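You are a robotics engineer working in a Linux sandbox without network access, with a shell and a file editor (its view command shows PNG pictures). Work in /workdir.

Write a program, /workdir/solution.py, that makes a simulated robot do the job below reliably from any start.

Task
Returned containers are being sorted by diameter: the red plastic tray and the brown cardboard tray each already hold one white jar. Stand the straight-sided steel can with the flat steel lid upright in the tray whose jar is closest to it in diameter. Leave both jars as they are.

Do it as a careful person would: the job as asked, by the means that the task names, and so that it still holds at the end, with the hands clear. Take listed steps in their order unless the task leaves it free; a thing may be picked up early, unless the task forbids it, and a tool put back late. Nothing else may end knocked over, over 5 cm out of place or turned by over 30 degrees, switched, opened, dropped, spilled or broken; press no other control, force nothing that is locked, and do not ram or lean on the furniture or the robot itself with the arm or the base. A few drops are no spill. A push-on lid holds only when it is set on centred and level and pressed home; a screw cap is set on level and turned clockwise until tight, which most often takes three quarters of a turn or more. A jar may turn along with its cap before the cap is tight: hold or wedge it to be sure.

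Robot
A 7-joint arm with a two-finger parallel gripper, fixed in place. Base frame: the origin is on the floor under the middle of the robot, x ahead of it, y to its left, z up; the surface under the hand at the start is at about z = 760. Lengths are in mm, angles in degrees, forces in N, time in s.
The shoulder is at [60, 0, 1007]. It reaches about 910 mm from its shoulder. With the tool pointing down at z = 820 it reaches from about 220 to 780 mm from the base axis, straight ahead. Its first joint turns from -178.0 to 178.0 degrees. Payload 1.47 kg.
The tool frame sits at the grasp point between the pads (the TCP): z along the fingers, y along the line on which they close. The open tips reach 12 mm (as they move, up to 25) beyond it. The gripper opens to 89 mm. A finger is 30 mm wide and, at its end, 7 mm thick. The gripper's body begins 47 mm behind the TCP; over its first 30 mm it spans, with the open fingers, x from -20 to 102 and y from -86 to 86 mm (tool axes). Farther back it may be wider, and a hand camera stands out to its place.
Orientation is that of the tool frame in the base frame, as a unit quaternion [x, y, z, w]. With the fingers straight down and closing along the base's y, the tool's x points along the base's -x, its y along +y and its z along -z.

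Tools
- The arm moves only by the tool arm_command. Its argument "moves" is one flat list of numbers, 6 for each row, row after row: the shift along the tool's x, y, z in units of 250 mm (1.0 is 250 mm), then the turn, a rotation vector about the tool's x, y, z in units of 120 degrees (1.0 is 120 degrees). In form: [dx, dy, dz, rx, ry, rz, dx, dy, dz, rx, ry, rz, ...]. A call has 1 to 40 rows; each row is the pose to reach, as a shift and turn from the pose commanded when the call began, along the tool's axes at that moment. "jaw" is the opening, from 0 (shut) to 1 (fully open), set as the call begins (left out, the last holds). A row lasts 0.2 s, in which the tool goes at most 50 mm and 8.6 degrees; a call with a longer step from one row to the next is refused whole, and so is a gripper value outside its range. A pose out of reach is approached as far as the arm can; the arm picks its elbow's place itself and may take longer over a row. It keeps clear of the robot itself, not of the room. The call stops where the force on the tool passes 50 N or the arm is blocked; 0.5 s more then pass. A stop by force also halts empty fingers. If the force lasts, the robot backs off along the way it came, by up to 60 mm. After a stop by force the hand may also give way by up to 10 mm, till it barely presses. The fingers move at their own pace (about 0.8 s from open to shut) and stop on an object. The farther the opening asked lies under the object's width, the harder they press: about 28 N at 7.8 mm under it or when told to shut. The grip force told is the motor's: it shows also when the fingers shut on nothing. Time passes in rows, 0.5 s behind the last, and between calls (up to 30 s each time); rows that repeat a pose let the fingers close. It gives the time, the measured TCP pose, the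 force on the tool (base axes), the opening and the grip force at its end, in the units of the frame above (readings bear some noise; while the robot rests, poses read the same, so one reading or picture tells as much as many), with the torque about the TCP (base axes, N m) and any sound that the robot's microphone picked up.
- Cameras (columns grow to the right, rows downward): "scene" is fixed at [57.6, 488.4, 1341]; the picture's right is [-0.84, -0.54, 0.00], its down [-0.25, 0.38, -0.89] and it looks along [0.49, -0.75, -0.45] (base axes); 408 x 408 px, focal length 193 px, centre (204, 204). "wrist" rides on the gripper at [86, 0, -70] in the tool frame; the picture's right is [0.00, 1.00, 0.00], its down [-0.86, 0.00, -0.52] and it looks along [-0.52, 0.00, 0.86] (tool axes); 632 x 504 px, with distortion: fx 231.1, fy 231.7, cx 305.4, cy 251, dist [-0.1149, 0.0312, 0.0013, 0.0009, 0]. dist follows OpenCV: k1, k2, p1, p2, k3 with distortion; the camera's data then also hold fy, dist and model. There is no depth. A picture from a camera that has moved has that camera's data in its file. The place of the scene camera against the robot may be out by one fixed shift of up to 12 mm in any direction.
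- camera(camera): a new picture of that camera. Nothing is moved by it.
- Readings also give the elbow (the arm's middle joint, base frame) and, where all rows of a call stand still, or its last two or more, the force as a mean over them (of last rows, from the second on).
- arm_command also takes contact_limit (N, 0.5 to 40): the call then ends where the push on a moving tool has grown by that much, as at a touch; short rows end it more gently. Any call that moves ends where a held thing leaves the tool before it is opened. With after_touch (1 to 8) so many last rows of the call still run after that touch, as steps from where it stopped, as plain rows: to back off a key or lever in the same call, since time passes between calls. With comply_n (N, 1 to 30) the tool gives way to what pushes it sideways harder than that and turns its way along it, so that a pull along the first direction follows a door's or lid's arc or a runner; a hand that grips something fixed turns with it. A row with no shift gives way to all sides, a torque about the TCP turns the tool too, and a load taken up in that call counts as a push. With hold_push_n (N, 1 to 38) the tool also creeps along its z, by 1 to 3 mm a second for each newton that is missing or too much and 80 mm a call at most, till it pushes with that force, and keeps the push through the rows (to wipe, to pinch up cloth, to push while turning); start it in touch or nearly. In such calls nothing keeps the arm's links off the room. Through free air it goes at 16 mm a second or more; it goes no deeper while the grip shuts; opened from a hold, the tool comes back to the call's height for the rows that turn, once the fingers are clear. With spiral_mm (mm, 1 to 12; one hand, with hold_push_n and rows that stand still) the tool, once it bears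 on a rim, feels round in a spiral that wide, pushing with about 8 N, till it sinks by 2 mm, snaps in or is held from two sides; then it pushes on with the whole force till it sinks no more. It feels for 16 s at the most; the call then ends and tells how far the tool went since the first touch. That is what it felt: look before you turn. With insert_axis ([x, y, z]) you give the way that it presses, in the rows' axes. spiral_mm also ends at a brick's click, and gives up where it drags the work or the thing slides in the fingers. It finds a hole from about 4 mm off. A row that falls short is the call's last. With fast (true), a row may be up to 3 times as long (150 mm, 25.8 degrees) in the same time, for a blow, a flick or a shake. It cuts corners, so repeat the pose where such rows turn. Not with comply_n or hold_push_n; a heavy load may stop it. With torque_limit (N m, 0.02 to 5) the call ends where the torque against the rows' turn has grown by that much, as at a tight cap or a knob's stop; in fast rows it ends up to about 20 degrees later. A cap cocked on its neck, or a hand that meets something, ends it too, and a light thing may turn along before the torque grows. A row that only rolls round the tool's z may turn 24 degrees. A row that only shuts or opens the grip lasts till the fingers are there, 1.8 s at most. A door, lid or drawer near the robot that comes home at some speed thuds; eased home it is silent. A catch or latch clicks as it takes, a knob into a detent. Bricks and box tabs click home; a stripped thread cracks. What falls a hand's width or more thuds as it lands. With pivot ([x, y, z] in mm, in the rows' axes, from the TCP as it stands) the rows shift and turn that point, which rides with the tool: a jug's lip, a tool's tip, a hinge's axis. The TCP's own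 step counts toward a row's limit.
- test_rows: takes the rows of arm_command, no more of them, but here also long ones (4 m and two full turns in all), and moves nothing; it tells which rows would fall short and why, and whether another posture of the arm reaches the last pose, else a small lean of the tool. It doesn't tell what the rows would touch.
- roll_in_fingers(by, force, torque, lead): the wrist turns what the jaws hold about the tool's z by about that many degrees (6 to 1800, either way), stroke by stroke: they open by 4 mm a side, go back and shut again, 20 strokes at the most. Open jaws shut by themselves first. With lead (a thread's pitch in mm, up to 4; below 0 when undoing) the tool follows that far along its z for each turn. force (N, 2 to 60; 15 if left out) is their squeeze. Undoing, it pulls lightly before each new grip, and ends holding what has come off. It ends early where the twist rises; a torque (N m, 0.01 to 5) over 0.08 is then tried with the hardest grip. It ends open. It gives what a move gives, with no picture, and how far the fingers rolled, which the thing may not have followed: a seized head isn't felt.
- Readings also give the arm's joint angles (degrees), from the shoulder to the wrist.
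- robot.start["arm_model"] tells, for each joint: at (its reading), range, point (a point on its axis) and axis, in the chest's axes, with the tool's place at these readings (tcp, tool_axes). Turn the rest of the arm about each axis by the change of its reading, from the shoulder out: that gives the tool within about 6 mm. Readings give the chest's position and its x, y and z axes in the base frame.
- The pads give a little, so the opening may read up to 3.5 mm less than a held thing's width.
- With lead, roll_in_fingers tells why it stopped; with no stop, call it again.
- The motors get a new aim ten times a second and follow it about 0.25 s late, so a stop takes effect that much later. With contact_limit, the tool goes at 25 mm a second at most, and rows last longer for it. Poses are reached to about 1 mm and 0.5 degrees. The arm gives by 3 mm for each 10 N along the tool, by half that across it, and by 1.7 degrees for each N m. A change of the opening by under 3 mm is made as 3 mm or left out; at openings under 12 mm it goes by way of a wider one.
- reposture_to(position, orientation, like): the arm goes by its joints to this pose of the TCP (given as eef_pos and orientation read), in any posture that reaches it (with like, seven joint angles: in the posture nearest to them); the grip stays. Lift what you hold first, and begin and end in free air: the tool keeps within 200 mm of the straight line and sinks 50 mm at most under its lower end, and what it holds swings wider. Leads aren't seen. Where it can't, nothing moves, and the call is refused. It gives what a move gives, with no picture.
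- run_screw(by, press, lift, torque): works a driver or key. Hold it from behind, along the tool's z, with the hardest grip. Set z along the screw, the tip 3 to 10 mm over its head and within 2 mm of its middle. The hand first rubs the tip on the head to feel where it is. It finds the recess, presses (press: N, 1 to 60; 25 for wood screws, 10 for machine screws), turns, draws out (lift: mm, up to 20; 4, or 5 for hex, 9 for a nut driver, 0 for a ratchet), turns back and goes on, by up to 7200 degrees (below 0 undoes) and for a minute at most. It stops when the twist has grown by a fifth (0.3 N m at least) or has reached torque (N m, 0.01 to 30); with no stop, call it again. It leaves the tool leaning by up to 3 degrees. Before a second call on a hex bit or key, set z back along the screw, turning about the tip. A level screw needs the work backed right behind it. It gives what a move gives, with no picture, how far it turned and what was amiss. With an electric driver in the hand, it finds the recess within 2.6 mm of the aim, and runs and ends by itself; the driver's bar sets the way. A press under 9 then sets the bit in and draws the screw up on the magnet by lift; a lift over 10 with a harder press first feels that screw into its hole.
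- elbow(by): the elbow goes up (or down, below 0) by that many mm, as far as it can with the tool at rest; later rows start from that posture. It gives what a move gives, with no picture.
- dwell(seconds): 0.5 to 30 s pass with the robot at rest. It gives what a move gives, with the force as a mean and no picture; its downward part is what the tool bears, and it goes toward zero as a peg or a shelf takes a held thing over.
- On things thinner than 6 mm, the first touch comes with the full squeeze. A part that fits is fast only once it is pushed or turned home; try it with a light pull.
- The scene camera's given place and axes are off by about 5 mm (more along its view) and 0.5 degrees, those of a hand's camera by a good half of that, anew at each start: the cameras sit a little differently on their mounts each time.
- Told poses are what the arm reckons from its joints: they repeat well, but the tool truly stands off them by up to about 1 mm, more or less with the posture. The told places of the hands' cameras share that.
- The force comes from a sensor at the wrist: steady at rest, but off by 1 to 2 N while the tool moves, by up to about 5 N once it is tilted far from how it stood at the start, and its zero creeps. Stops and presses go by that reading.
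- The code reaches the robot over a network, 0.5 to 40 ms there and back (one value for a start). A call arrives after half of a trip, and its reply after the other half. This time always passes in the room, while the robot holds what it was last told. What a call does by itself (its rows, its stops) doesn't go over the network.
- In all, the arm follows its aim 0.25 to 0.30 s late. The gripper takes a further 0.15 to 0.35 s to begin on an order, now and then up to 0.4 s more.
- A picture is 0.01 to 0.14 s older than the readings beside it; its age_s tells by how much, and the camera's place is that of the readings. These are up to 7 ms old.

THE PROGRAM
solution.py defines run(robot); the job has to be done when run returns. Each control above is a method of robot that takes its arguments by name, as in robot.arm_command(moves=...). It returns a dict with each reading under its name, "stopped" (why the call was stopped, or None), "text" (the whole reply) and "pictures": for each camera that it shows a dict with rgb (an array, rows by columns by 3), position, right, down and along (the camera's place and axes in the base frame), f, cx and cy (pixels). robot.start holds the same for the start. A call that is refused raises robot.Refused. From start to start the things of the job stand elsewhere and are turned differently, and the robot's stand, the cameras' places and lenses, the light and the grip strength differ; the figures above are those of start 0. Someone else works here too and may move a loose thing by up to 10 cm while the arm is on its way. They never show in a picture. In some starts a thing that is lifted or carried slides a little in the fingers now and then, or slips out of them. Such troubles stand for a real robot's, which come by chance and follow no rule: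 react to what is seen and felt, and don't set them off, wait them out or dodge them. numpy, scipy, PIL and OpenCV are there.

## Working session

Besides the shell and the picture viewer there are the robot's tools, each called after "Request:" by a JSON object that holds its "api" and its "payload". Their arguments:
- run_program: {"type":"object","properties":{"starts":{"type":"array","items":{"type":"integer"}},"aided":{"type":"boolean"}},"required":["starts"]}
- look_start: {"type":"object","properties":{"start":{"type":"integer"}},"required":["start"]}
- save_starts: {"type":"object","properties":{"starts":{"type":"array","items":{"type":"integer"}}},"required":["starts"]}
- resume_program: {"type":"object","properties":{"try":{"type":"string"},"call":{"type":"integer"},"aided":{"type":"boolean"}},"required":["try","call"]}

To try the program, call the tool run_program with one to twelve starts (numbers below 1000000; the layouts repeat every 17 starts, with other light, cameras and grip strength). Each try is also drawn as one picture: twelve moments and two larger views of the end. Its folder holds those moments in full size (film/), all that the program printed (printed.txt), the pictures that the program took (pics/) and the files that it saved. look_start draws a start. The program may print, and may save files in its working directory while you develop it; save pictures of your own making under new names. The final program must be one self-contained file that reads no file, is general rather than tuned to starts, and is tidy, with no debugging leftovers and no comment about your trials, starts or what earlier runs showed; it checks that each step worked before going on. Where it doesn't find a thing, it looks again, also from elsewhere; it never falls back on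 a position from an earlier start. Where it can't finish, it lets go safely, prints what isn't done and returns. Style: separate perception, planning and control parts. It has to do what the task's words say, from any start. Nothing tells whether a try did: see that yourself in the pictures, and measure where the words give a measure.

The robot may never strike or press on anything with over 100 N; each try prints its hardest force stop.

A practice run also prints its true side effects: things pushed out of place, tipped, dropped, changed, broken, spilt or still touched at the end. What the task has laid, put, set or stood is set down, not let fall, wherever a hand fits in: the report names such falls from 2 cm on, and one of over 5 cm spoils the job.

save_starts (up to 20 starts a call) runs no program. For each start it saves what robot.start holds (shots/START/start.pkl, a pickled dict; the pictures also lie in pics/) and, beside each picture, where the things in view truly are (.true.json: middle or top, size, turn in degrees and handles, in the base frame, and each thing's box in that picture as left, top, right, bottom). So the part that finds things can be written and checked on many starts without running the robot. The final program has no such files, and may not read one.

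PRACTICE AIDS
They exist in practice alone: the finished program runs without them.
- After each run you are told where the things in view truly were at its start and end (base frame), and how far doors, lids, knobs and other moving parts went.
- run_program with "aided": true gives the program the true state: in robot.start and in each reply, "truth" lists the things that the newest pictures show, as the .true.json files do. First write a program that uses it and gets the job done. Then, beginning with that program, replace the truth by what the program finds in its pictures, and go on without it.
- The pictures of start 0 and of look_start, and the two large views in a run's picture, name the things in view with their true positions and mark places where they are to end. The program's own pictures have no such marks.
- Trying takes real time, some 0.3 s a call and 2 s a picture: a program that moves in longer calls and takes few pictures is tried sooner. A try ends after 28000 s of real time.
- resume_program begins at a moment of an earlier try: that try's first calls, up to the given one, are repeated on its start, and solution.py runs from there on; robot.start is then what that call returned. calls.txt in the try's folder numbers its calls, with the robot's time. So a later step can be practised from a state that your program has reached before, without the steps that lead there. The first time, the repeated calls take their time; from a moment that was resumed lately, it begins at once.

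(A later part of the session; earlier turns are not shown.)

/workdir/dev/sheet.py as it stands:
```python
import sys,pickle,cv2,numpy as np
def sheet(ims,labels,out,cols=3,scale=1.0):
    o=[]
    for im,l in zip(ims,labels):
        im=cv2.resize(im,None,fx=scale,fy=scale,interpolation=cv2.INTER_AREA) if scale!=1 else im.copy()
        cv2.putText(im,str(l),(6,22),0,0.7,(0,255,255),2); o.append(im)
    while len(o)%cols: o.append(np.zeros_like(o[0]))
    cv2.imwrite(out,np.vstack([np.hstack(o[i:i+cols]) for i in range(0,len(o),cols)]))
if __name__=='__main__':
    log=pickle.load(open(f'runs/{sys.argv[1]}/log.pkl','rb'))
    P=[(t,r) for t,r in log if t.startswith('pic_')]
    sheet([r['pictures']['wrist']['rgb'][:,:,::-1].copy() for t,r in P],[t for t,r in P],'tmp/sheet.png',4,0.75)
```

View /workdir/tmp/sheet.png

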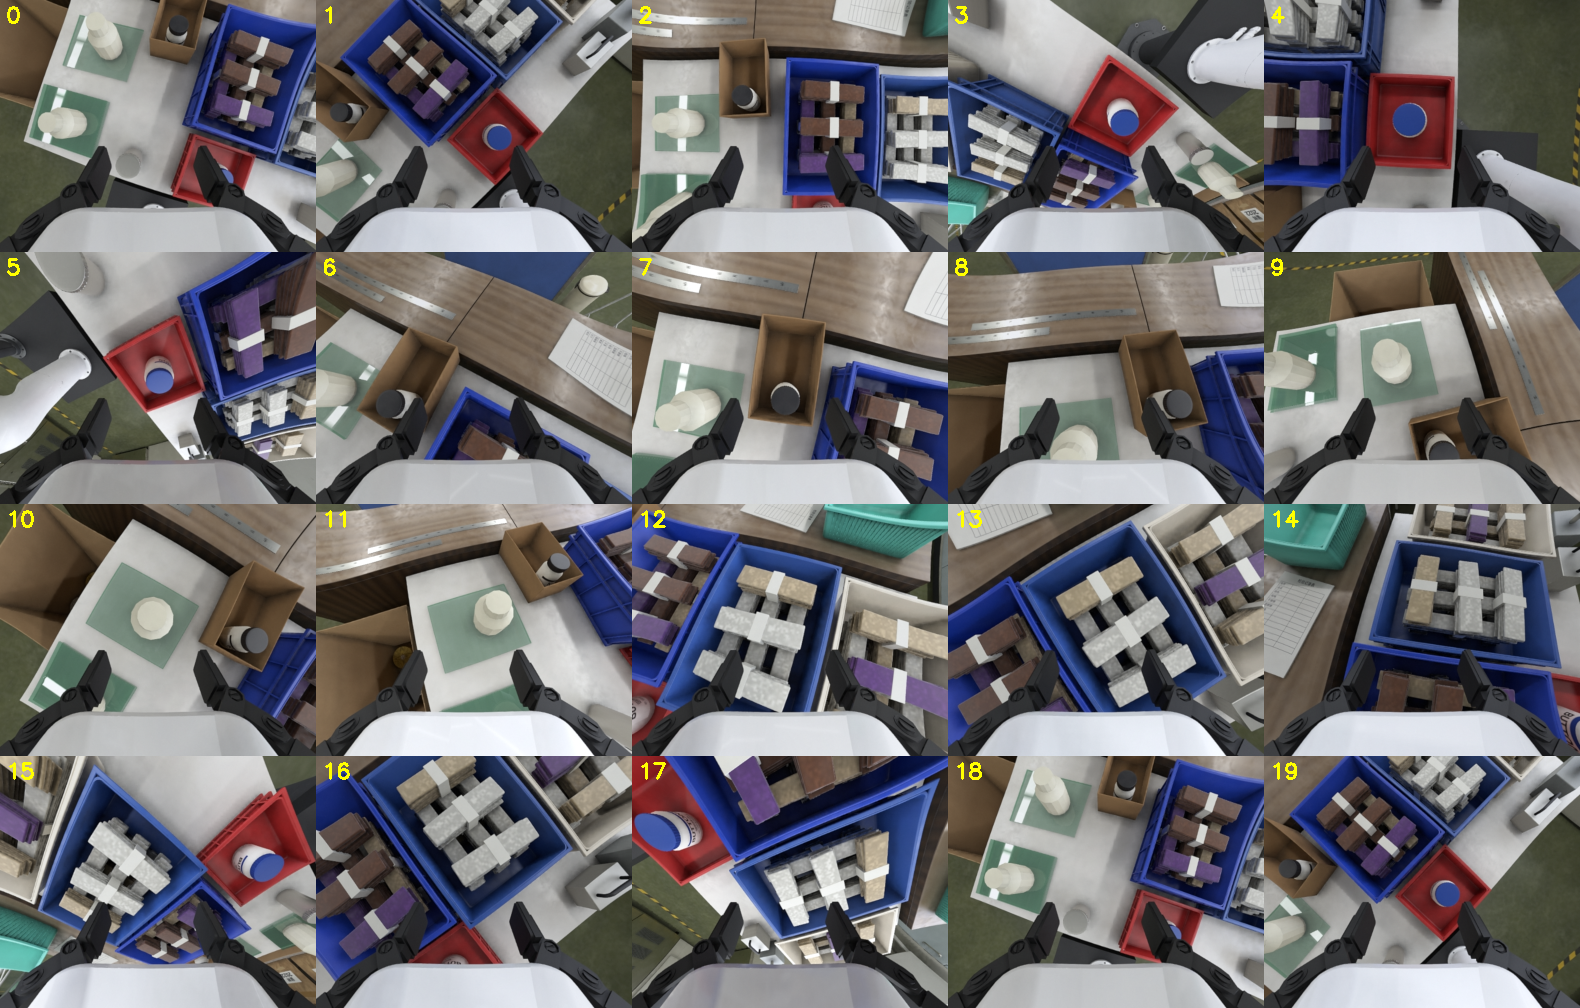

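```bash
cd /workdir/dev && cat build.sh && cat p0_head.py && cat p1_perc.py
```

```text
#!/bin/bash
cd /workdir/dev; cat p0_head.py p1_perc.py p2_plan.py p3_ctrl.py p4_job.py > final.py; cat final.py "$@" > ../solution.py; python3 -m py_compile ../solution.py
"""Stand the steel can in the tray whose jar is closest to it in diameter.

Lengths are in mm, angles in degrees, forces in N; places are in the base frame.
The parts are: geometry, perception, planning, control, and the job that joins them.
"""
from dataclasses import dataclass, replace

import cv2
import numpy as np
from scipy.ndimage import gaussian_filter1d, maximum_filter
from scipy.optimize import least_squares
from scipy.spatial.transform import Rotation

TABLE_Z = 760.0
WORK_AREA = ((180.0, -480.0), (1020.0, 480.0))   # x, y corners of the searched part of the table
UP = np.array([0.0, 0.0, 1.0])

MAX_OPENING = 89.0
CAMERA_AT = np.array([86.0, 0.0, -70.0])         # wrist camera in the tool frame
CAMERA_PITCH = 31.0                              # tool lean at which that camera looks straight down
WALL = 5.0                                       # thickness of a tray's floor and walls


class Trouble(Exception):
    """The job cannot be carried on; the message says what is missing."""


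# ------------------------------------------------------------------ geometry

def heading(angle):
    return np.array([np.cos(np.radians(angle)), np.sin(np.radians(angle))])


def bearing(vector):
    return float(np.degrees(np.arctan2(vector[1], vector[0])))


def wrap(angle, period=360.0):
    return (angle + period / 2) % period - period / 2


def at_height(xy, z):
    xy = np.asarray(xy, float)[..., :2]
    return np.concatenate([xy, np.broadcast_to(z, xy.shape[:-1])[..., None]], -1)


def length(vectors):
    return np.linalg.norm(vectors, axis=-1)


def tool_frame(azimuth, lean):
    """Tool axes (columns): fingers leaning from straight down toward the azimuth, camera on that side."""
    turn = Rotation.from_euler("yz", [-lean, azimuth], degrees=True).as_matrix()
    return turn @ np.diag([1.0, -1.0, -1.0])


@dataclass
class Container:
    """An upright can or jar: the middle of its lid's top, the lid's radius and the body's."""
    top: np.ndarray
    lid_radius: float
    radius: float = 0.0

    @property
    def xy(self):
        return self.top[:2]

    @property
    def outer_radius(self):
        return max(self.radius, self.lid_radius)

    def distance(self, points):
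        side = np.maximum(length(points[..., :2] - self.xy) - self.outer_radius, 0)
        return np.hypot(side, np.maximum(points[..., 2] - self.top[2], 0))


@dataclass
class Tray:
    """An open box, given by the outer edge of its rim."""
    name: str
    xy: np.ndarray
    yaw: float
    half: np.ndarray
    rim_z: float
    jar: Container = None

    @property
    def axes(self):
        return np.array([heading(self.yaw), heading(self.yaw + 90)])

    def outside_by(self, points):
        """Horizontal distance beyond the rim's outer edge, below zero within it."""
        over = np.abs((points[..., :2] - self.xy) @ self.axes.T) - self.half
        return length(np.maximum(over, 0)) + np.minimum(over.max(-1), 0)

    def distance(self, points):
        """Distance to the nearest wall or the jar."""
        side = np.maximum(np.abs(self.outside_by(points) + WALL / 2) - WALL / 2, 0)
        to_wall = np.hypot(side, np.maximum(points[..., 2] - self.rim_z, 0))
        return np.minimum(to_wall, self.jar.distance(points))


# ---------------------------------------------------------------- perception

TRAY_HUES = {"red tray": (-15.0, 12.0), "cardboard tray": (20.0, 42.0)}
CELL = 2.0                                       # size of a cell in maps of the table


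def box_corners(xs, ys, zs):
    return np.array([[x, y, z] for x in xs for y in ys for z in zs], float)


def grid_over(low, high):
    xs, ys = (np.arange(a, b + CELL, CELL) for a, b in zip(low, high))
    return np.stack(np.meshgrid(xs, ys, indexing="ij"), -1)


def grid_around(xy, reach):
    return grid_over(np.asarray(xy) - reach, np.asarray(xy) + reach)


class View:
    """A white-balanced wrist picture with the pose it was taken from."""

    def __init__(self, picture, tcp, frame, opening, mount_error):
        self.picture, self.tcp, self.frame, self.opening = picture, tcp, frame, opening
        self.axes = np.array([picture["right"], picture["down"], picture["along"]])
        rgb = cv2.GaussianBlur(picture["rgb"].astype(np.float32), (0, 0), 0.8)
        brightest, darkest = rgb.max(2), rgb.min(2)
        pale = (darkest > 0.7 * brightest) & (brightest > np.percentile(brightest, 60))
        unclipped = pale & (brightest < 250)
        white = np.median(rgb[unclipped if unclipped.any() else brightest >= 0], axis=0)
        rgb = np.clip(rgb * (0.75 / white), 0, 1).astype(np.float32)
        self.lab = cv2.cvtColor(rgb, cv2.COLOR_RGB2Lab)
        self.hsv = cv2.cvtColor(rgb, cv2.COLOR_RGB2HSV)
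        self.remount(mount_error)

    def remount(self, mount_error):
        """Correct the camera's told place (tool axes) and mask what the hand hides."""
        self.origin = self.picture["position"] + self.frame @ mount_error
        self.open_view = np.zeros(self.lab.shape[:2], np.uint8)
        self.open_view[3:-3, 3:-3] = 1
        pad, tip = self.opening / 2, 10 + (MAX_OPENING - self.opening) / 3
        self.hide(self.from_tool(box_corners((23, -20), (-60, -40, 0, 40, 60), (-45, -70))))
        finger = box_corners((-15, 18), (pad - 2, pad + 10), (tip, -22))
        knuckle = box_corners((-12, 18), (pad - 2, pad + 16), (-18, -36))
        link = box_corners((-12, 20), (pad, pad + 20), (-30, -70))
        for part in (finger, knuckle, link):
            for side in (1, -1):
                self.hide(self.from_tool(part * [1, side, 1]))

    def from_tool(self, points):
        return self.tcp + points @ self.frame.T

    def hide(self, points):
        """Leave out the pixels within the outline of these points."""
        pixels = np.clip(self.project(points), -4000, 4000).astype(np.int32)
        cv2.fillConvexPoly(self.open_view, cv2.convexHull(pixels), 0)

    def project(self, points):
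        lens = self.picture
        q = (points - self.origin) @ self.axes.T
        depth = np.maximum(q[..., 2], 1.0)
        u, v = np.clip(q[..., 0] / depth, -2.5, 2.5), np.clip(q[..., 1] / depth, -2.5, 2.5)
        k1, k2, p1, p2, k3 = lens.get("dist", np.zeros(5))
        r2 = u * u + v * v
        gain = 1 + r2 * (k1 + r2 * (k2 + r2 * k3))
        column = lens["f"] * (u * gain + 2 * p1 * u * v + p2 * (r2 + 2 * u * u)) + lens["cx"]
        row = lens.get("fy", lens["f"]) * (v * gain + p1 * (r2 + 2 * v * v) + 2 * p2 * u * v) + lens["cy"]
        return np.stack([column, row], -1)

    def sample(self, image, points):
        """The image's values at a 2-D array of points, and whether each is in sight."""
        pixels = self.project(points).astype(np.float32)
        return (cv2.remap(image, pixels, None, cv2.INTER_LINEAR),
                cv2.remap(self.open_view, pixels, None, cv2.INTER_NEAREST) > 0)

    def pixel_size(self, point):
        return length(point - self.origin) / self.picture["f"]

    def slant(self, point):
        """Angle from the vertical at which the point is seen."""
        return np.degrees(np.arctan2(length(point[:2] - self.origin[:2]), self.origin[2] - point[2]))

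    def chroma(self):
        return length(self.lab[..., 1:])

    def tray_colour(self, name):
        """How strongly each pixel has that tray's colour, from 0 to 1."""
        low, high = TRAY_HUES[name]
        hue = wrap(self.hsv[..., 0])
        in_hue = np.clip((hue - low) / 6 + 1, 0, 1) * np.clip((high - hue) / 6 + 1, 0, 1)
        vivid = np.clip((self.hsv[..., 1] - 0.25) / 0.25, 0, 1)
        return (in_hue * vivid * np.clip((self.chroma() - 6) / 8, 0, 1)).astype(np.float32)


def peak_offsets(strength, offsets):
    """For each row of an edge profile: where its peak lies, and how high it is."""
    strength = gaussian_filter1d(strength, 1.5, axis=1)
    return offsets[strength.argmax(1)], strength.max(1)


def finger_edges(opening):
    """Points on the pads' outline as the wrist camera sees it, and its direction there (tool frame)."""
    pad, front, back, tip, thick = opening / 2, 16.4, -12.4, 8.1, 7.1
    lines = (((front, pad + 2, tip), (front, pad + thick - 2, tip), 4),
             ((front - 5, pad, tip), (back + 5, pad, tip), 8),
             ((back, pad, tip - 5), (back, pad, tip - 24), 8),
             ((front, pad + thick, tip - 2), (front, pad + thick, tip - 10), 4))
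    points = np.vstack([np.linspace(a, b, n) for a, b, n in lines])
    ways = np.vstack([np.tile(np.subtract(b, a) / length(np.subtract(b, a)), (n, 1)) for a, b, n in lines])
    return np.vstack([points, points * [1, -1, 1]]), np.vstack([ways, ways * [1, -1, 1]])


def find_mount_error(views):
    """How far the camera sits off its told place, from where the open fingers show in its pictures."""
    still_dark = np.max([view.picture["rgb"].max(2) for view in views], 0).astype(np.float32)
    still_dark = cv2.GaussianBlur(np.minimum(still_dark, 110), (0, 0), 0.7)
    view = views[0]
    view.remount(np.zeros(3))
    points, ways = finger_edges(view.opening)
    error = np.zeros(3)

    def pixels(shift):
        return view.project(view.from_tool(points - shift))

    normals = (pixels(-ways) - pixels(error))[:, ::-1] * [1, -1]
    normals /= length(normals)[:, None]
    for reach in (18, 10, 5, 3):
        offsets = np.arange(-reach, reach + 0.1, 0.25)
        probes = (pixels(error)[:, None] + normals[:, None] * offsets[:, None]).astype(np.float32)
        profile = cv2.remap(still_dark, probes, None, cv2.INTER_LINEAR)
        found, _ = peak_offsets(np.abs(np.gradient(profile, axis=1)), offsets)
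        edges = pixels(error) + normals * found[:, None]
        fit = least_squares(lambda shift: ((pixels(shift) - edges) * normals).sum(1),
                            error, loss="soft_l1", f_scale=0.5)
        error = fit.x
    return error if np.median(np.abs(fit.fun)) < 1 and length(error) < 20 else None


def slide_along_rays(points, origins, z):
    """Where the rays from the origins through the points meet the height z."""
    share = (z - origins[:, 2]) / (points[:, 2] - origins[:, 2])
    return origins[:, :2] + share[:, None] * (points - origins)[:, :2]


def edge_field(view, grid, z):
    """Edge directions on the plane at height z, as complex numbers of doubled angle, and where it is seen."""
    lab, seen = view.sample(view.lab, at_height(grid, z))
    seen = cv2.erode(seen.astype(np.uint8), np.ones((5, 5), np.uint8))
    lab = cv2.GaussianBlur(lab, (0, 0), 0.7)
    slope = cv2.Sobel(lab, cv2.CV_32F, 0, 1, scale=1 / 8) + 1j * cv2.Sobel(lab, cv2.CV_32F, 1, 0, scale=1 / 8)
    return seen * (slope ** 2).sum(2) / ((np.abs(slope) ** 2).sum(2) + 0.5), seen


def find_discs(views, grid, heights, radii, least=0.35):
    """Level circles that show in the views, as (score, Container), the clearest first."""
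    size = int(max(radii) / CELL) + 4
    offset = CELL * (np.arange(-size, size + 1)[:, None] + 1j * np.arange(-size, size + 1))
    rings = [np.exp(-0.5 * ((np.abs(offset) - radius) / 1.3) ** 2) for radius in radii]
    turn = np.exp(2j * np.angle(offset))

    def correlate(image, kernel):
        return cv2.filter2D(image.astype(np.float32), -1, kernel.astype(np.float32),
                            borderType=cv2.BORDER_CONSTANT)

    best = np.zeros(grid.shape[:2])
    shape = np.zeros(grid.shape)
    for z in heights:
        field, seen = (sum(parts) for parts in zip(*(edge_field(view, grid, z) for view in views)))
        for radius, ring in zip(radii, rings):
            ring = ring / ring.sum()
            votes = correlate(field.real, ring * turn.real) + correlate(field.imag, ring * turn.imag)
            score = votes / np.maximum(correlate(seen, ring), min(len(views), 2) * 0.7)
            shape[score > best] = z, radius
            best = np.maximum(best, score)
    peaks = np.argwhere((best == maximum_filter(best, 21)) & (best > least))
    found = [(best[i, j], Container(at_height(grid[i, j], shape[i, j, 0]), shape[i, j, 1])) for i, j in peaks]
    return sorted(found, key=lambda pair: -pair[0])


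def fit_lid(views, guess, free="xyzr"):
    """Fit the free values of a lid's circle to the edges near it; None if they do not bear it out."""
    normals = at_height(heading(np.arange(0, 360, 5)).T, 0.0)
    values = np.append(guess.top, guess.lid_radius)
    which = np.array([key in free for key in "xyzr"])
    for reach in (4.0, 2.5, 2.0):
        offsets = np.arange(-reach, reach + 0.1, 0.2)
        points, origins, slack = [], [], []
        for view in views:
            lab, seen = view.sample(view.lab, values[:3] + normals[:, None] * (values[3] + offsets)[:, None])
            seen = seen.all(1)
            found, _ = peak_offsets(length(np.gradient(lab, axis=1)), offsets)
            points.append((values[:3] + normals * (values[3] + found)[:, None])[seen])
            origins.append(np.tile(view.origin, (seen.sum(), 1)))
            slack.append(np.full(seen.sum(), 0.4 + 0.4 * view.pixel_size(values[:3])))
        points, origins, slack = np.vstack(points), np.vstack(origins), np.concatenate(slack)
        if len(points) < 24:
            return None

        def misfit(trial):
            values[which] = trial
            return (length(slide_along_rays(points, origins, values[2]) - values[:2]) - values[3]) / slack

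        rest = misfit(least_squares(misfit, values[which], loss="cauchy").x)
    if np.mean(np.abs(rest) < 1) < 0.6:
        return None
    return replace(guess, top=values[:3], lid_radius=values[3])


def body_radius(views, container):
    """The radius of the body under a lid, from its two sides in slanted views; None without such a view."""
    radii = np.arange(container.lid_radius - 12, container.lid_radius + 25, 0.25)
    heights = np.arange(TABLE_Z + 15, container.top[2] - 18, 2.0)
    votes = np.zeros(len(radii))
    for view in views:
        if len(heights) == 0 or not 20 < view.slant(container.top) < 50:
            continue
        away = container.xy - view.origin[:2]
        spread = np.degrees(np.arcsin(np.minimum(radii / length(away), 1)))
        for side in (1, -1):
            outline = container.xy + radii[:, None] * heading(bearing(away) + side * (90 + spread)).T
            lab, seen = view.sample(view.lab, np.array([at_height(outline, z) for z in heights]))
            slope = gaussian_filter1d(lab[..., 0], 2, axis=1, order=1) * seen.all(1)[:, None]
            slope = np.abs(gaussian_filter1d(slope, 4, axis=0))
            votes += (slope / (slope.max(1, keepdims=True) + 0.1)).sum(0)
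    return float(radii[votes.argmax()]) if votes.max() > 10 else None


def lid_colour(views, container):
    """Lightness and chroma of a lid in the steepest view that shows it; None if none does."""
    patch = at_height(grid_around(container.xy, container.lid_radius / 2), container.top[2])
    for view in sorted(views, key=lambda v: v.slant(container.top)):
        lab, seen = view.sample(view.lab, patch)
        if seen.mean() > 0.5:
            colour = np.median(lab[seen], axis=0)
            return colour[0], length(colour[1:])
    return None


def looks_like_steel(views, container):
    colour = lid_colour(views, container)
    return colour is not None and colour[0] > 35 and colour[1] < 7


def find_can_lids(views, grid):
    """Grey discs at a can's height that the fingers can span, the likeliest first."""
    discs = find_discs(views, grid, TABLE_Z + np.arange(75, 150, 8), np.arange(30, MAX_OPENING / 2, 3), least=0.25)
    return [disc for _, disc in discs if looks_like_steel(views, disc)]


def measure_can(views, guess):
    """The can near the guess, if the views show a steel lid on a body about as wide; else None."""
    for disc in find_can_lids(views, grid_around(guess.xy, 170))[:3]:
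        can = fit_lid(views, disc)
        if can is None or not looks_like_steel(views, can):
            continue
        can.radius = body_radius(views, can)
        if can.radius is not None and -2 < can.lid_radius - can.radius < 7:
            return can
    return None


def track_lid(view, known, reach):
    """A known container's present place within reach of its last one, from one view; None if not seen."""
    grid = grid_around(known.xy, reach + known.lid_radius)
    for _, disc in find_discs([view], grid, [known.top[2]], [known.lid_radius], least=0.3)[:3]:
        found = fit_lid([view], replace(known, top=disc.top), free="xy")
        if found is not None:
            return found
    return None


def find_trays(view, name):
    """Rough rectangles of that tray's colour and of a tray's size, the fullest first."""
    grid = grid_over(*WORK_AREA)
    z = TABLE_Z + 80
    colour, seen = view.sample(view.tray_colour(name), at_height(grid, z))
    mask = cv2.morphologyEx(((colour > 0.5) & seen).astype(np.uint8), cv2.MORPH_CLOSE, np.ones((3, 3)))
    mask = cv2.morphologyEx(mask, cv2.MORPH_OPEN, np.ones((3, 3)))
    found = []
    for contour in cv2.findContours(mask, cv2.RETR_EXTERNAL, cv2.CHAIN_APPROX_SIMPLE)[0]:
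        middle, size, angle = cv2.minAreaRect(grid[contour[:, 0, 1], contour[:, 0, 0]].astype(np.float32))
        area = cv2.contourArea(contour) * CELL ** 2
        if min(size) > 100 and max(size) < 400 and area > 0.4 * np.prod(size):
            found.append((area, Tray(name, np.array(middle), angle, np.array(size) / 2, z)))
    return [tray for _, tray in sorted(found, key=lambda pair: -pair[0])]


def fit_tray(views, guess, resize=True, reaches=(30, 15, 6, 4)):
    """Fit a tray's rim to where its colour ends; None if the views do not bear it out."""
    sides = np.repeat([[1, 0], [-1, 0], [0, 1], [0, -1]], 20, axis=0)
    on_rim = sides + sides[:, ::-1] * np.tile(np.linspace(-0.85, 0.85, 20), 4)[:, None]
    colours = [view.tray_colour(guess.name) for view in views]

    def tray_from(values):
        tray = replace(guess, xy=values[:2], yaw=values[2])
        return replace(tray, half=values[3:5], rim_z=values[5]) if resize else tray

    values = np.array([*guess.xy, guess.yaw, *guess.half, guess.rim_z])[:6 if resize else 3]
    for reach in reaches:
        tray = tray_from(values)
        rim = at_height(tray.xy + (on_rim * tray.half) @ tray.axes, tray.rim_z)
        normals = at_height(sides @ tray.axes, 0.0)
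        offsets = np.arange(-reach, reach + 0.1, 0.4)
        points, origins, which, looked_at = [], [], [], 0
        for view, colour in zip(views, colours):
            profile, seen = view.sample(colour, rim[:, None] + normals[:, None] * offsets[:, None])
            found, drop = peak_offsets(-np.gradient(profile, offsets, axis=1), offsets)
            # Only where the wall's outer face is turned away is the rim the tray's outline.
            usable = seen.all(1) & (((rim - view.origin) * normals).sum(1) > 0)
            looked_at += usable.sum()
            usable &= drop > 0.08
            points.append((rim + normals * found[:, None])[usable])
            origins.append(np.tile(view.origin, (usable.sum(), 1)))
            which.append(sides[usable])
        points, origins, which = np.vstack(points), np.vstack(origins), np.vstack(which)
        if len(points) < 15 or len(np.unique(which, axis=0)) < (4 if resize else 2):
            return None
        start = values

        def misfit(trial):
            t = tray_from(trial)
            local = (slide_along_rays(points, origins, t.rim_z) - t.xy) @ t.axes.T
            return np.append((local * which).sum(1) - np.abs(which) @ t.half, 0.02 * (trial - start))

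        fit = least_squares(misfit, values, loss="cauchy", f_scale=reach / 4)
        values = fit.x
    return tray_from(values) if np.sum(np.abs(fit.fun[:len(points)]) < 2) > 0.6 * looked_at else None


def measure_jar(views, tray):
    """The jar in a tray: a lid that is not steel on a pale body. None if there is none."""
    grid = grid_around(tray.xy, tray.half.max() + 20)
    for _, disc in find_discs(views, grid, TABLE_Z + np.arange(55, 170, 6), np.arange(20, 56, 2.5))[:5]:
        if tray.outside_by(disc.xy) > -disc.lid_radius or looks_like_steel(views, disc):
            continue
        jar = fit_lid(views, disc)
        if jar is not None:
            jar.radius = body_radius(views, jar)
            if jar.radius is not None:
                return jar
    return None


def measure_tray(views, guess):
    """The tray near the guess with its jar, from views of which the first is from above; else None."""
    near = [t for t in find_trays(views[0], guess.name) if length(t.xy - guess.xy) < 200]
    tray = fit_tray(views, near[0]) if near else None
    if tray is None or not 25 < tray.rim_z - TABLE_Z < 160:
        return None
    tray.jar = measure_jar(views, tray)
    return tray if tray.jar is not None else None


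def track_tray(view, known):
    """The present places of a known tray and its jar, from one view; None if either is not seen."""
    tray = fit_tray([view], known, resize=False, reaches=(20, 8, 4))
    jar = track_lid(view, known.jar, 25) if tray is not None else None
    return replace(tray, jar=jar) if jar is not None else None


def clutter_map(views, can):
    """A function that gives, for points near the can, the distance to anything that is not bare table."""
    grid = grid_around(can.xy, 260)
    bare = np.zeros(grid.shape[:2], bool)
    for view in reversed(views):
        lab, seen = view.sample(view.lab, at_height(grid, TABLE_Z))
        bare[seen] = ((length(lab[..., 1:]) < 7) & (lab[..., 0] > 35))[seen]
    bare |= length(grid - can.xy) < can.lid_radius + 5
    bare = cv2.morphologyEx(bare.astype(np.uint8), cv2.MORPH_CLOSE, np.ones((3, 3)))
    bare = cv2.morphologyEx(bare, cv2.MORPH_OPEN, np.ones((15, 15)))
    distance = cv2.distanceTransform(bare, cv2.DIST_L2, 3) * CELL

    def room_at(points):
        cells = np.clip(np.rint((points[..., :2] - grid[0, 0]) / CELL), 0, len(grid) - 1).astype(int)
        return distance[cells[..., 0], cells[..., 1]]

    return room_at
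```

```bash
cd /workdir/dev && cat p2_plan.py p3_ctrl.py
```

```text
# ------------------------------------------------------------------ planning

MAST_XY = np.array([-100.0, 165.0])              # the post on the robot's stand
PASS_OVER = 28.0                                 # gap under the carried can
HAND_GAP = 6.0                                   # least gap between the hand and a tray or jar


def hand_outline():
    """Points on the open hand, its camera and its plug box (tool frame)."""
    pad = MAX_OPENING / 2
    half = np.vstack([box_corners((-15, 0, 16), (pad, pad + 9), (12, -5, -22)),
                      box_corners((-13, 15), (pad + 17,), (-22, -35)),
                      box_corners((-20, 20), (0, 30, 60, 86), (-47, -77)),
                      box_corners((-38, 38), (0, 30), (-100, -150)),
                      box_corners((-66, -54, -42), (0, 15), (-85, -125)),
                      box_corners((70, 102), (0, 25), (-47, -77))])
    return np.vstack([half, half * [1, -1, 1]])


HAND = hand_outline()


@dataclass
class Pose:
    tcp: np.ndarray
    azimuth: float
    lean: float

    @property
    def frame(self):
        return tool_frame(self.azimuth, self.lean)

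    def at(self, xy=None, z=None):
        return replace(self, tcp=at_height(self.tcp if xy is None else xy, self.tcp[2] if z is None else z))

    def raised(self, by):
        return self.at(z=self.tcp[2] + by)


class Reach:
    """What the arm can reach with its elbow up, from the link lengths of its model."""

    def __init__(self, start):
        model = start["arm_model"]
        points = np.array(model["point"], float)
        tool_z = np.array(model["tool_axes"][2], float)
        last_link = np.array(model["tcp"]) - points[5]
        self.shoulder = np.array(start["chest position"]) + points[1]
        self.upper_arm, self.forearm = length(points[3] - points[1]), length(points[5] - points[3])
        self.hand = last_link @ tool_z
        self.hand_offset = length(last_link - self.hand * tool_z)

    def wrist(self, pose):
        """The wrist's place from the shoulder."""
        tool_z = pose.frame[:, 2]
        behind = pose.tcp - self.hand * tool_z - self.shoulder
        across = behind - (behind @ tool_z) * tool_z
        return behind - self.hand_offset * across / max(length(across), 1e-6)

    def strain(self, pose):
        """Zero for an easy pose, more as the arm gets stretched or cramped, infinite where it cannot go."""
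        wrist = self.wrist(pose)
        span, turn = length(wrist), bearing(wrist)
        spare = self.upper_arm + self.forearm - span
        if spare < 2 or span < 150 or abs(turn) > 100 or abs(turn - pose.azimuth) > 140:
            return np.inf
        fold = np.arccos((span ** 2 + self.upper_arm ** 2 - self.forearm ** 2) / (2 * span * self.upper_arm))
        rise = np.arctan2(wrist[2], length(wrist[:2])) + fold
        elbow = self.shoulder[:2] + self.upper_arm * np.cos(rise) * heading(turn)
        from_mast, from_axis = length(elbow - MAST_XY), length(wrist[:2])
        if from_mast < 115 or from_axis < 100:
            return np.inf
        return (max(10 - spare, 0) + 0.02 * max(260 - span, 0)
                + 0.1 * max(150 - from_mast, 0) + 0.1 * max(160 - from_axis, 0))

    def posture(self, pose):
        """Joint angles of the plain elbow-up kind, roughly at that pose."""
        turn = bearing(self.wrist(pose))
        return [turn, -20.0, 0.0, 120.0, 0.0, 60.0, turn - pose.azimuth]

    def bearing_of(self, xy):
        return bearing(xy[:2] - self.shoulder[:2])


def cheapest(options):
    """The (cost, choice) of least cost; (inf, None) if there is none that can be done."""
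    return min([(np.inf, None)] + options, key=lambda option: option[0])


def plan_view(reach, camera, target):
    """A pose that brings the camera to that place, or near it, with the target clear of the fingers."""
    best_way = tool_frame(0, CAMERA_PITCH - 5).T @ -UP
    radial = reach.bearing_of(camera)
    options = []
    for shift in (0, -30, 30, -60, 60, -100, 100, -160):
        place = camera + at_height(shift * heading(radial), 0.0)
        sight = (target - place) / length(target - place)
        for turn in (0, -30, 30, -60, 60, -90, 90):
            for lean in (0, 15, CAMERA_PITCH, 45):
                frame = tool_frame(radial + turn, lean)
                pose = Pose(place - frame @ CAMERA_AT, radial + turn, lean)
                way = frame.T @ sight
                off_middle = np.degrees(np.arccos(np.clip(way @ best_way, -1, 1)))
                toward_hand = max(np.degrees(np.arctan2(-way[0], way[2])) - CAMERA_PITCH, 0)
                cost = 0.5 * off_middle + toward_hand + 0.1 * abs(turn) + 0.5 * abs(shift)
                options.append((cost + 3 * reach.strain(pose), pose))
    return cheapest(options)[1]


def choose_tray(trays, can):
    return min(trays, key=lambda tray: abs(tray.jar.radius - can.radius))


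def room_for(can, tray, spots):
    """The gap that the can would have all round at these spots of the tray."""
    to_jar = length(spots - tray.jar.xy) - tray.jar.outer_radius
    return np.minimum(-tray.outside_by(spots) - WALL, to_jar) - can.outer_radius


def carry_height(tray, hang):
    """The height of the TCP at which a can whose foot hangs that far under it passes over rim and jar."""
    return max(tray.rim_z, tray.jar.top[2]) + PASS_OVER + hang


def plan_placing(reach, can, tray, lean, hang):
    """The cost and the pose at which the can, held with that lean, stands in the tray clear of everything."""
    spots = grid_around(tray.xy, tray.half.max()).reshape(-1, 2)
    room = room_for(can, tray, spots)
    band = np.rint(length(spots - reach.shoulder[:2]) / 4)
    roomiest = [np.flatnonzero(band == b)[room[band == b].argmax()] for b in np.unique(band[room > 3])]
    best = (np.inf, None)
    for index in sorted(roomiest, key=lambda i: -room[i]):
        tightness = max(34 - room[index], 0)
        if tightness >= best[0]:
            break
        for turn in (0, -10, 10, -20, 20, -30, 30, -45, 45):
            pose = Pose(at_height(spots[index], TABLE_Z + WALL + hang), reach.bearing_of(spots[index]) + turn, lean)
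            strain = max(reach.strain(pose), reach.strain(pose.at(z=carry_height(tray, hang))))
            gap = tray.distance(pose.tcp + HAND @ pose.frame.T).min() if strain < np.inf else 0
            if gap >= HAND_GAP:
                best = cheapest([best, (tightness + strain + max(16 - gap, 0) + 0.03 * abs(turn), pose)])
    return best


def plan_grasp(reach, can, trays, room_at, lean, depth):
    """The cost and the pose round the lid with that lean, from the side where the hand has the most room."""
    options = []
    for turn in range(-130, 131, 10):
        pose = Pose(can.top - depth * UP, reach.bearing_of(can.xy) + turn, lean)
        hand = pose.tcp + HAND @ pose.frame.T
        gap = min(tray.distance(hand).min() for tray in trays)
        lowness = np.maximum(TABLE_Z + 165 - hand[:, 2], 0)
        crowding = np.sum(lowness * np.maximum(1 - room_at(hand) / 15, 0)) / lowness.sum()
        if gap >= HAND_GAP / 2:
            strain = max(reach.strain(pose), reach.strain(pose.raised(150)))
            options.append((strain + 40 * crowding + max(20 - gap, 0) + 0.03 * abs(turn), pose))
    return cheapest(options)


def plan_transfer(reach, can, tray, trays, room_at):
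    """The poses to pick and to place the can, or None.

    Both have the same lean, so that the can stays upright; leaning lets the hand reach farther.
    """
    options = []
    for lean in range(0, 51, 5):
        for depth in (21, 15, 9):
            place_cost, spot = plan_placing(reach, can, tray, lean, can.top[2] - depth - TABLE_Z)
            if spot is not None:
                grasp_cost, grasp = plan_grasp(reach, can, trays, room_at, lean, depth)
                options.append((place_cost + grasp_cost + 0.2 * lean - 0.4 * depth, (grasp, spot)))
    return cheapest(options)[1]


# ------------------------------------------------------------------- control

SAFE_Z = 1060.0                                  # TCP height at which the empty hand may swing round


class Setback(Exception):
    """A step did not work; the job can be taken up again after a new look."""


class Arm:
    """Moves the hand and takes pictures with it."""

    def __init__(self, robot):
        self.robot = robot
        self.reach = Reach(robot.start)
        self.reading = robot.start
        self.mount_error = np.zeros(3)

    @property
    def tcp(self):
        return np.array(self.reading["eef_pos"], float)

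    @property
    def frame(self):
        return Rotation.from_quat(self.reading["orientation"]).as_matrix()

    @property
    def pose(self):
        x = self.frame[:, 0]
        return Pose(self.tcp, bearing(x), float(np.degrees(np.arcsin(x[2]))))

    @property
    def opening(self):
        return self.reading["gripper_width"]

    def is_at(self, pose, within=4.0):
        turn = Rotation.from_matrix(self.frame.T @ pose.frame).magnitude()
        return length(self.tcp - pose.tcp) < within and np.degrees(turn) < 3

    def _send(self, tcps, frames, **options):
        """Run through these poses, one to a row; tells whether the call was stopped."""
        rows = [np.append(self.frame.T @ (tcp - self.tcp) / 250,
                          Rotation.from_matrix(self.frame.T @ frame).as_rotvec(degrees=True) / 120)
                for tcp, frame in zip(tcps, frames)]
        self.reading = self.robot.arm_command(moves=np.ravel(rows).tolist(), **options)
        return self.reading["stopped"] is not None

    def move(self, goal, step=40.0, **options):
        """Go straight to the goal, by that many mm a row; tells whether the move was stopped."""
        start = self.pose
        turn = np.hypot(goal.azimuth - start.azimuth, goal.lean - start.lean)
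        rows = int(max(length(goal.tcp - start.tcp) / step, turn / 7)) + 1
        shares = np.arange(1, rows + 1) / rows
        for part in np.array_split(shares, -(-rows // 40)):
            tcps = [start.tcp + s * (goal.tcp - start.tcp) for s in part]
            frames = [tool_frame(start.azimuth + s * (goal.azimuth - start.azimuth),
                                 start.lean + s * (goal.lean - start.lean)) for s in part]
            if self._send(tcps, frames, **options):
                return True
        return False

    def rise_to(self, z, step=30.0):
        """Go straight up, if the hand is lower than that."""
        rows = int((z - self.tcp[2]) / step) + 1
        if z > self.tcp[2] + 2:
            self._send(np.linspace(self.tcp, at_height(self.tcp, z), rows + 1)[1:], [self.frame] * rows)

    def reposture(self, goal):
        """Swing the empty hand to the goal by the joints, into the plain elbow-up posture."""
        self.rise_to(SAFE_Z)
        high = goal.at(z=max(goal.tcp[2], SAFE_Z))
        self.reading = self.robot.reposture_to(
            position=high.tcp.tolist(), orientation=Rotation.from_matrix(high.frame).as_quat().tolist(),
            like=self.reach.posture(high))

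    def travel(self, goal):
        """Bring the empty hand to a pose in free air."""
        self.rise_to(min(goal.tcp[2], 970.0))
        self.move(goal)
        if not self.is_at(goal, within=10):
            try:
                self.reposture(goal)
            except self.robot.Refused as refusal:
                raise Setback(f"the arm cannot get to {goal.tcp.round()}") from refusal
            self.move(goal)
        if not self.is_at(goal, within=10):
            raise Setback(f"the arm did not get to {goal.tcp.round()}")

    def set_jaw(self, jaw):
        self._send([self.tcp], [self.frame], jaw=jaw)

    def look(self):
        picture = self.robot.camera(camera="wrist")["pictures"]["wrist"]
        return View(picture, self.tcp, self.frame, self.opening, self.mount_error)

    def look_from(self, camera, target):
        pose = plan_view(self.reach, np.asarray(camera, float), np.asarray(target, float))
        if pose is None:
            raise Setback(f"the camera cannot be brought near {np.round(camera)}")
        self.travel(pose)
        return self.look()

    def look_round(self, point, height, swing=0.0):
        """A view from over the point, and a slanted one from either side."""
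        radial = self.reach.bearing_of(point)
        over = point + at_height(-25 * heading(radial), height)
        side = at_height(0.6 * height * heading(radial + swing + 90), 0.0)
        right, middle, left = (self.look_from(over + k * side, point) for k in (-1, 0, 1))
        return [middle, right, left]
```

```bash
cd /workdir/dev && cat p4_job.py devlog.py ev.py data.py show.py; ls /workdir /workdir/runs /workdir/dev
```

```text
# ----------------------------------------------------------------------- job

SURVEY_Z = 1220.0
FIRST_SURVEY = ((440.0, 130.0), (440.0, -110.0), (690.0, 20.0))
WIDER_SURVEY = ((650.0, -280.0), (780.0, 0.0), (650.0, 280.0), (380.0, 300.0))
ATTEMPTS = 6


class Job:
    def __init__(self, robot):
        self.arm = Arm(robot)
        self.trays = {}
        self.can = None
        self.room_at = None
        self.picked_at = None

    def do(self):
        views = self.first_look()
        problem = None
        for _ in range(ATTEMPTS):
            try:
                for name in TRAY_HUES:
                    if name not in self.trays:
                        self.trays[name] = self.find_tray(name, views)
                self.find_can(views)
                tray = choose_tray(self.trays.values(), self.can)
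                if not self.stands_in(tray):
                    self.transfer(tray)
                    self.check_result(tray)
                self.arm.rise_to(SAFE_Z - 60)
                jars = ", ".join(f"{2 * t.jar.radius:.0f} mm in the {t.name}" for t in self.trays.values())
                print(f"Done: the can ({2 * self.can.radius:.0f} mm) stands in the {tray.name}; jars: {jars}.")
                return
            except Setback as setback:
                problem = setback
                print(f"Looking again: {setback}.")
                self.let_go_safely()
                views = None
        raise Trouble(problem)

    # finding things

    def survey(self, places):
        return [self.arm.look_from([x, y, SURVEY_Z], [x, y, TABLE_Z]) for x, y in places]

    def surveys(self, views):
        """Overviews of the table, as they are needed: those at hand, new ones, then from elsewhere."""
        if views is not None:
            yield views
        yield self.survey(FIRST_SURVEY)
        yield self.survey(WIDER_SURVEY)

    def first_look(self):
        """Survey the table, and learn from these pictures how the camera sits on the hand."""
        arm = self.arm
        if arm.opening < MAX_OPENING - 3:
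            arm.set_jaw(1.0)
        x, y = FIRST_SURVEY[0]
        arm.reposture(plan_view(arm.reach, np.array([x, y, SURVEY_Z]), np.array([x, y, TABLE_Z])))
        views = []
        for places in (FIRST_SURVEY, WIDER_SURVEY):
            views += self.survey(places)
            error = find_mount_error(views)
            if error is not None:
                arm.mount_error = error
                break
        for view in views:
            view.remount(arm.mount_error)
        return views

    def find_tray(self, name, views):
        for overview in self.surveys(views):
            guesses = sorted(((view.slant(at_height(t.xy, t.rim_z)), t) for view in overview
                              for t in find_trays(view, name)), key=lambda pair: pair[0])
            for swing, (_, guess) in zip((0, 35), guesses):
                tray = measure_tray(self.arm.look_round(at_height(guess.xy, guess.rim_z), 290, swing), guess)
                if tray is not None:
                    return tray
        raise Setback(f"the {name} with its jar is not found")

    def find_can(self, views):
        if self.can is not None and self.inspect_can(self.can):
            return
        for overview in self.surveys(views):
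            for guess in find_can_lids(overview, grid_over(*WORK_AREA))[:3]:
                if self.inspect_can(guess):
                    return
        raise Setback("the can is not found standing")

    def inspect_can(self, guess):
        views = self.arm.look_round(guess.top, 230)
        can = measure_can(views, guess)
        if can is not None:
            self.can, self.room_at = can, clutter_map(views, can)
        return can is not None

    def stands_in(self, tray):
        return tray.outside_by(self.can.xy) < -self.can.radius + WALL

    # moving the can

    def transfer(self, tray):
        plan = plan_transfer(self.arm.reach, self.can, tray, list(self.trays.values()), self.room_at)
        if plan is None:
            raise Trouble(f"there is no clear way to take the can to a free spot in the {tray.name}")
        grasp, spot = plan
        self.pick(grasp)
        self.place(self.carry(tray, spot))

    def pick(self, grasp):
        arm = self.arm
        arm.travel(grasp.at(z=self.can.top[2] + 120))
        for height, reach in ((45, 130), (None, 20)):
            can = track_lid(arm.look(), self.can, reach)
            if can is None:
                raise Setback("the can is no longer under the hand")
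            moved, self.can = length(can.xy - self.can.xy), can
            if moved > 12:
                raise Setback("the can has been moved")
            grasp = grasp.at(can.xy)
            if height is not None and arm.move(grasp.at(z=can.top[2] + height), step=25):
                raise Setback("the hand met something over the can")
        if not arm.is_at(grasp.at(z=arm.tcp[2]), within=1.5):
            arm.move(grasp.at(z=arm.tcp[2]))
        if arm.move(grasp, step=8, contact_limit=6) or not arm.is_at(grasp):
            raise Setback("the fingers did not get round the lid")
        arm.set_jaw(0.0)
        if not self.holding():
            arm.set_jaw(1.0)
            raise Setback("the fingers did not close on the lid")
        self.picked_at = arm.pose

    def holding(self):
        return abs(self.arm.opening - 2 * self.can.lid_radius) < 10 and self.arm.reading["gripper_force"] > 8

    def move_can(self, goal, step=30.0):
        stopped = self.arm.move(goal, step)
        if not self.holding():
            self.can.top[:2] = self.arm.tcp[:2]
            raise Setback("the can slipped from the fingers")
        if stopped or not self.arm.is_at(goal, within=6):
            raise Setback("the way with the can was blocked")

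    def carry(self, tray, spot):
        """Bring the can over its spot, checking tray and jar on the way; gives the pose to set it down at."""
        arm = self.arm
        hang = arm.tcp[2] - TABLE_Z
        z = carry_height(tray, hang)
        self.move_can(arm.pose.at(z=z), step=25)
        back = 190 * spot.lean / 35
        self.move_can(spot.at(tray.xy - back * heading(spot.azimuth), z + 15))
        view = arm.look()
        self.move_can(spot.at(z=z))
        arm.look()
        return spot

    def place(self, spot):
        arm = self.arm
        touched = arm.move(spot.raised(-10), step=5, contact_limit=4)
        if not self.holding():
            raise Setback("the can slipped from the fingers")
        if not touched or arm.tcp[2] > spot.tcp[2] + 20:
            raise Setback("the can did not come down on the tray's floor")
        self.release()

    def release(self):
        arm = self.arm
        arm.set_jaw(1.0)
        self.can.top[:2], self.picked_at = arm.tcp[:2], None
        arm.rise_to(self.can.top[2] + 100, step=20)

    def check_result(self, tray):
        if not self.inspect_can(self.can) or not self.stands_in(tray):
            raise Setback(f"the can is not seen standing in the {tray.name}")

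    def let_go_safely(self):
        """Put the can back where it was taken from, if it is in the hand, and lift the open hand clear."""
        arm = self.arm
        if self.picked_at is not None and self.holding():
            z = max(carry_height(tray, self.picked_at.tcp[2] - TABLE_Z) for tray in self.trays.values())
            arm.rise_to(z)
            arm.move(self.picked_at.at(z=z), step=30)
            arm.move(self.picked_at.raised(-8), step=5, contact_limit=4)
            self.release()
        self.picked_at = None
        if arm.opening < MAX_OPENING - 3:
            arm.set_jaw(1.0)
        arm.rise_to(SAFE_Z - 60)


def run(robot):
    job = Job(robot)
    try:
        job.do()
    except (Trouble, Setback, robot.Refused) as problem:
        job.let_go_safely()
        print(f"Not done: the can is not known to stand in its tray ({problem}).")


_final_run = run
def run(robot):
    import pickle, sys
    log = []; f = open('dev.txt', 'w')
    class Proxy:
        Refused = robot.Refused; start = robot.start; last = robot.start
        def __getattr__(s, name):
            def call(**kw):
                st = []; fr = sys._getframe(1)
                while fr and fr.f_code.co_name != 'run': st.append(fr.f_code.co_name); fr = fr.f_back
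                tag = '<'.join(n for n in st if n not in ('_send', '<genexpr>', 'do', 'transfer'))
                if 'HOOK' in globals(): kw = HOOK(s, robot, name, tag, kw) or kw
                r = getattr(robot, name)(**kw)
                if name == 'camera':
                    r['reading'] = s.last; log.append((tag, r)); print('PIC', sum('reading' in x for _, x in log) - 1, tag, file=f, flush=True)
                else:
                    s.last = r; log.append((tag, r))
                    print(tag, r['t'], r['eef_pos'], [round(a) for a in r['joint angles']], 'F', r['ft_force'], 'w', r['gripper_width'], r['gripper_force'], r['stopped'], [l for l in r['text'].split('\n') if 'sound' in l or 'heard' in l], file=f, flush=True)
                return r
            return call
    try: _final_run(Proxy())
    finally: pickle.dump(log, open('log.pkl', 'wb'))
import time
from final import *
from data import *
np.set_printoptions(precision=1,suppress=True,linewidth=190)
def mk(r,e=np.zeros(3)):
    rd=r['reading']; return View(r['pictures']['wrist'],np.array(rd['eef_pos']),Rotation.from_quat(rd['orientation']).as_matrix(),rd['gripper_width'],e)
def views(P):
    e=find_mount_error([mk(P[k]) for k in 'ACD'])
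    return {k:mk(P[k],e) for k in P},e
def truth(start): return pickle.load(open('/workdir/dev/truth.pkl','rb'))[start%17]
import pickle,glob,numpy as np
RUNS=sorted(glob.glob('/workdir/runs/00[45]_start*'),key=lambda s:int(s.split('start')[1]))
def load(run):
    log=pickle.load(open(run+'/log.pkl','rb'))
    P={t[4:]:r for t,r in log if t.startswith('pic_')}
    T={}
    for k in 'ACDBE':
        for t in P[k]['truth']:
            if 'centre' in t:
                n=t['name']
                if n=='jar lid': n='lid red' if t['centre'][2]<860 else 'lid card'
                T.setdefault(n,t)
    return P,T,log
import sys,pickle,numpy as np
from sheet import sheet
log=pickle.load(open(f'/workdir/runs/{sys.argv[1]}/log.pkl','rb'))
P=[(t,r) for t,r in log if 'reading' in r]
idx=eval(sys.argv[2]) if len(sys.argv)>2 else range(len(P))
idx=[i for i in idx if i<len(P)]
sheet([P[i][1]['pictures']['wrist']['rgb'][:,:,::-1].copy() for i in idx],idx,'/workdir/tmp/sheet.png',int(sys.argv[3]) if len(sys.argv)>3 else 5,float(sys.argv[4]) if len(sys.argv)>4 else 0.5)
/workdir:
__pycache__
dev
pics
runs
shots
solution.py
start0
tmp

/workdir/dev:
build.sh
calib.pkl
calib.py
calib2.py
data.py
devlog.py
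ev.py
final.py
kin_test.py
p0_head.py
p1_perc.py
p2_plan.py
p3_ctrl.py
p4_job.py
sheet.py
show.py
t1.py
t2.py
truth.pkl

/workdir/runs:
002_start3
003_start3
004_start0
004_start1
004_start2
004_start3
004_start4
004_start5
004_start6
004_start7
004_start8
005_start26
005_start27
005_start28
005_start29
005_start30
005_start31
005_start32
005_start33
006_start100
006_start114
```

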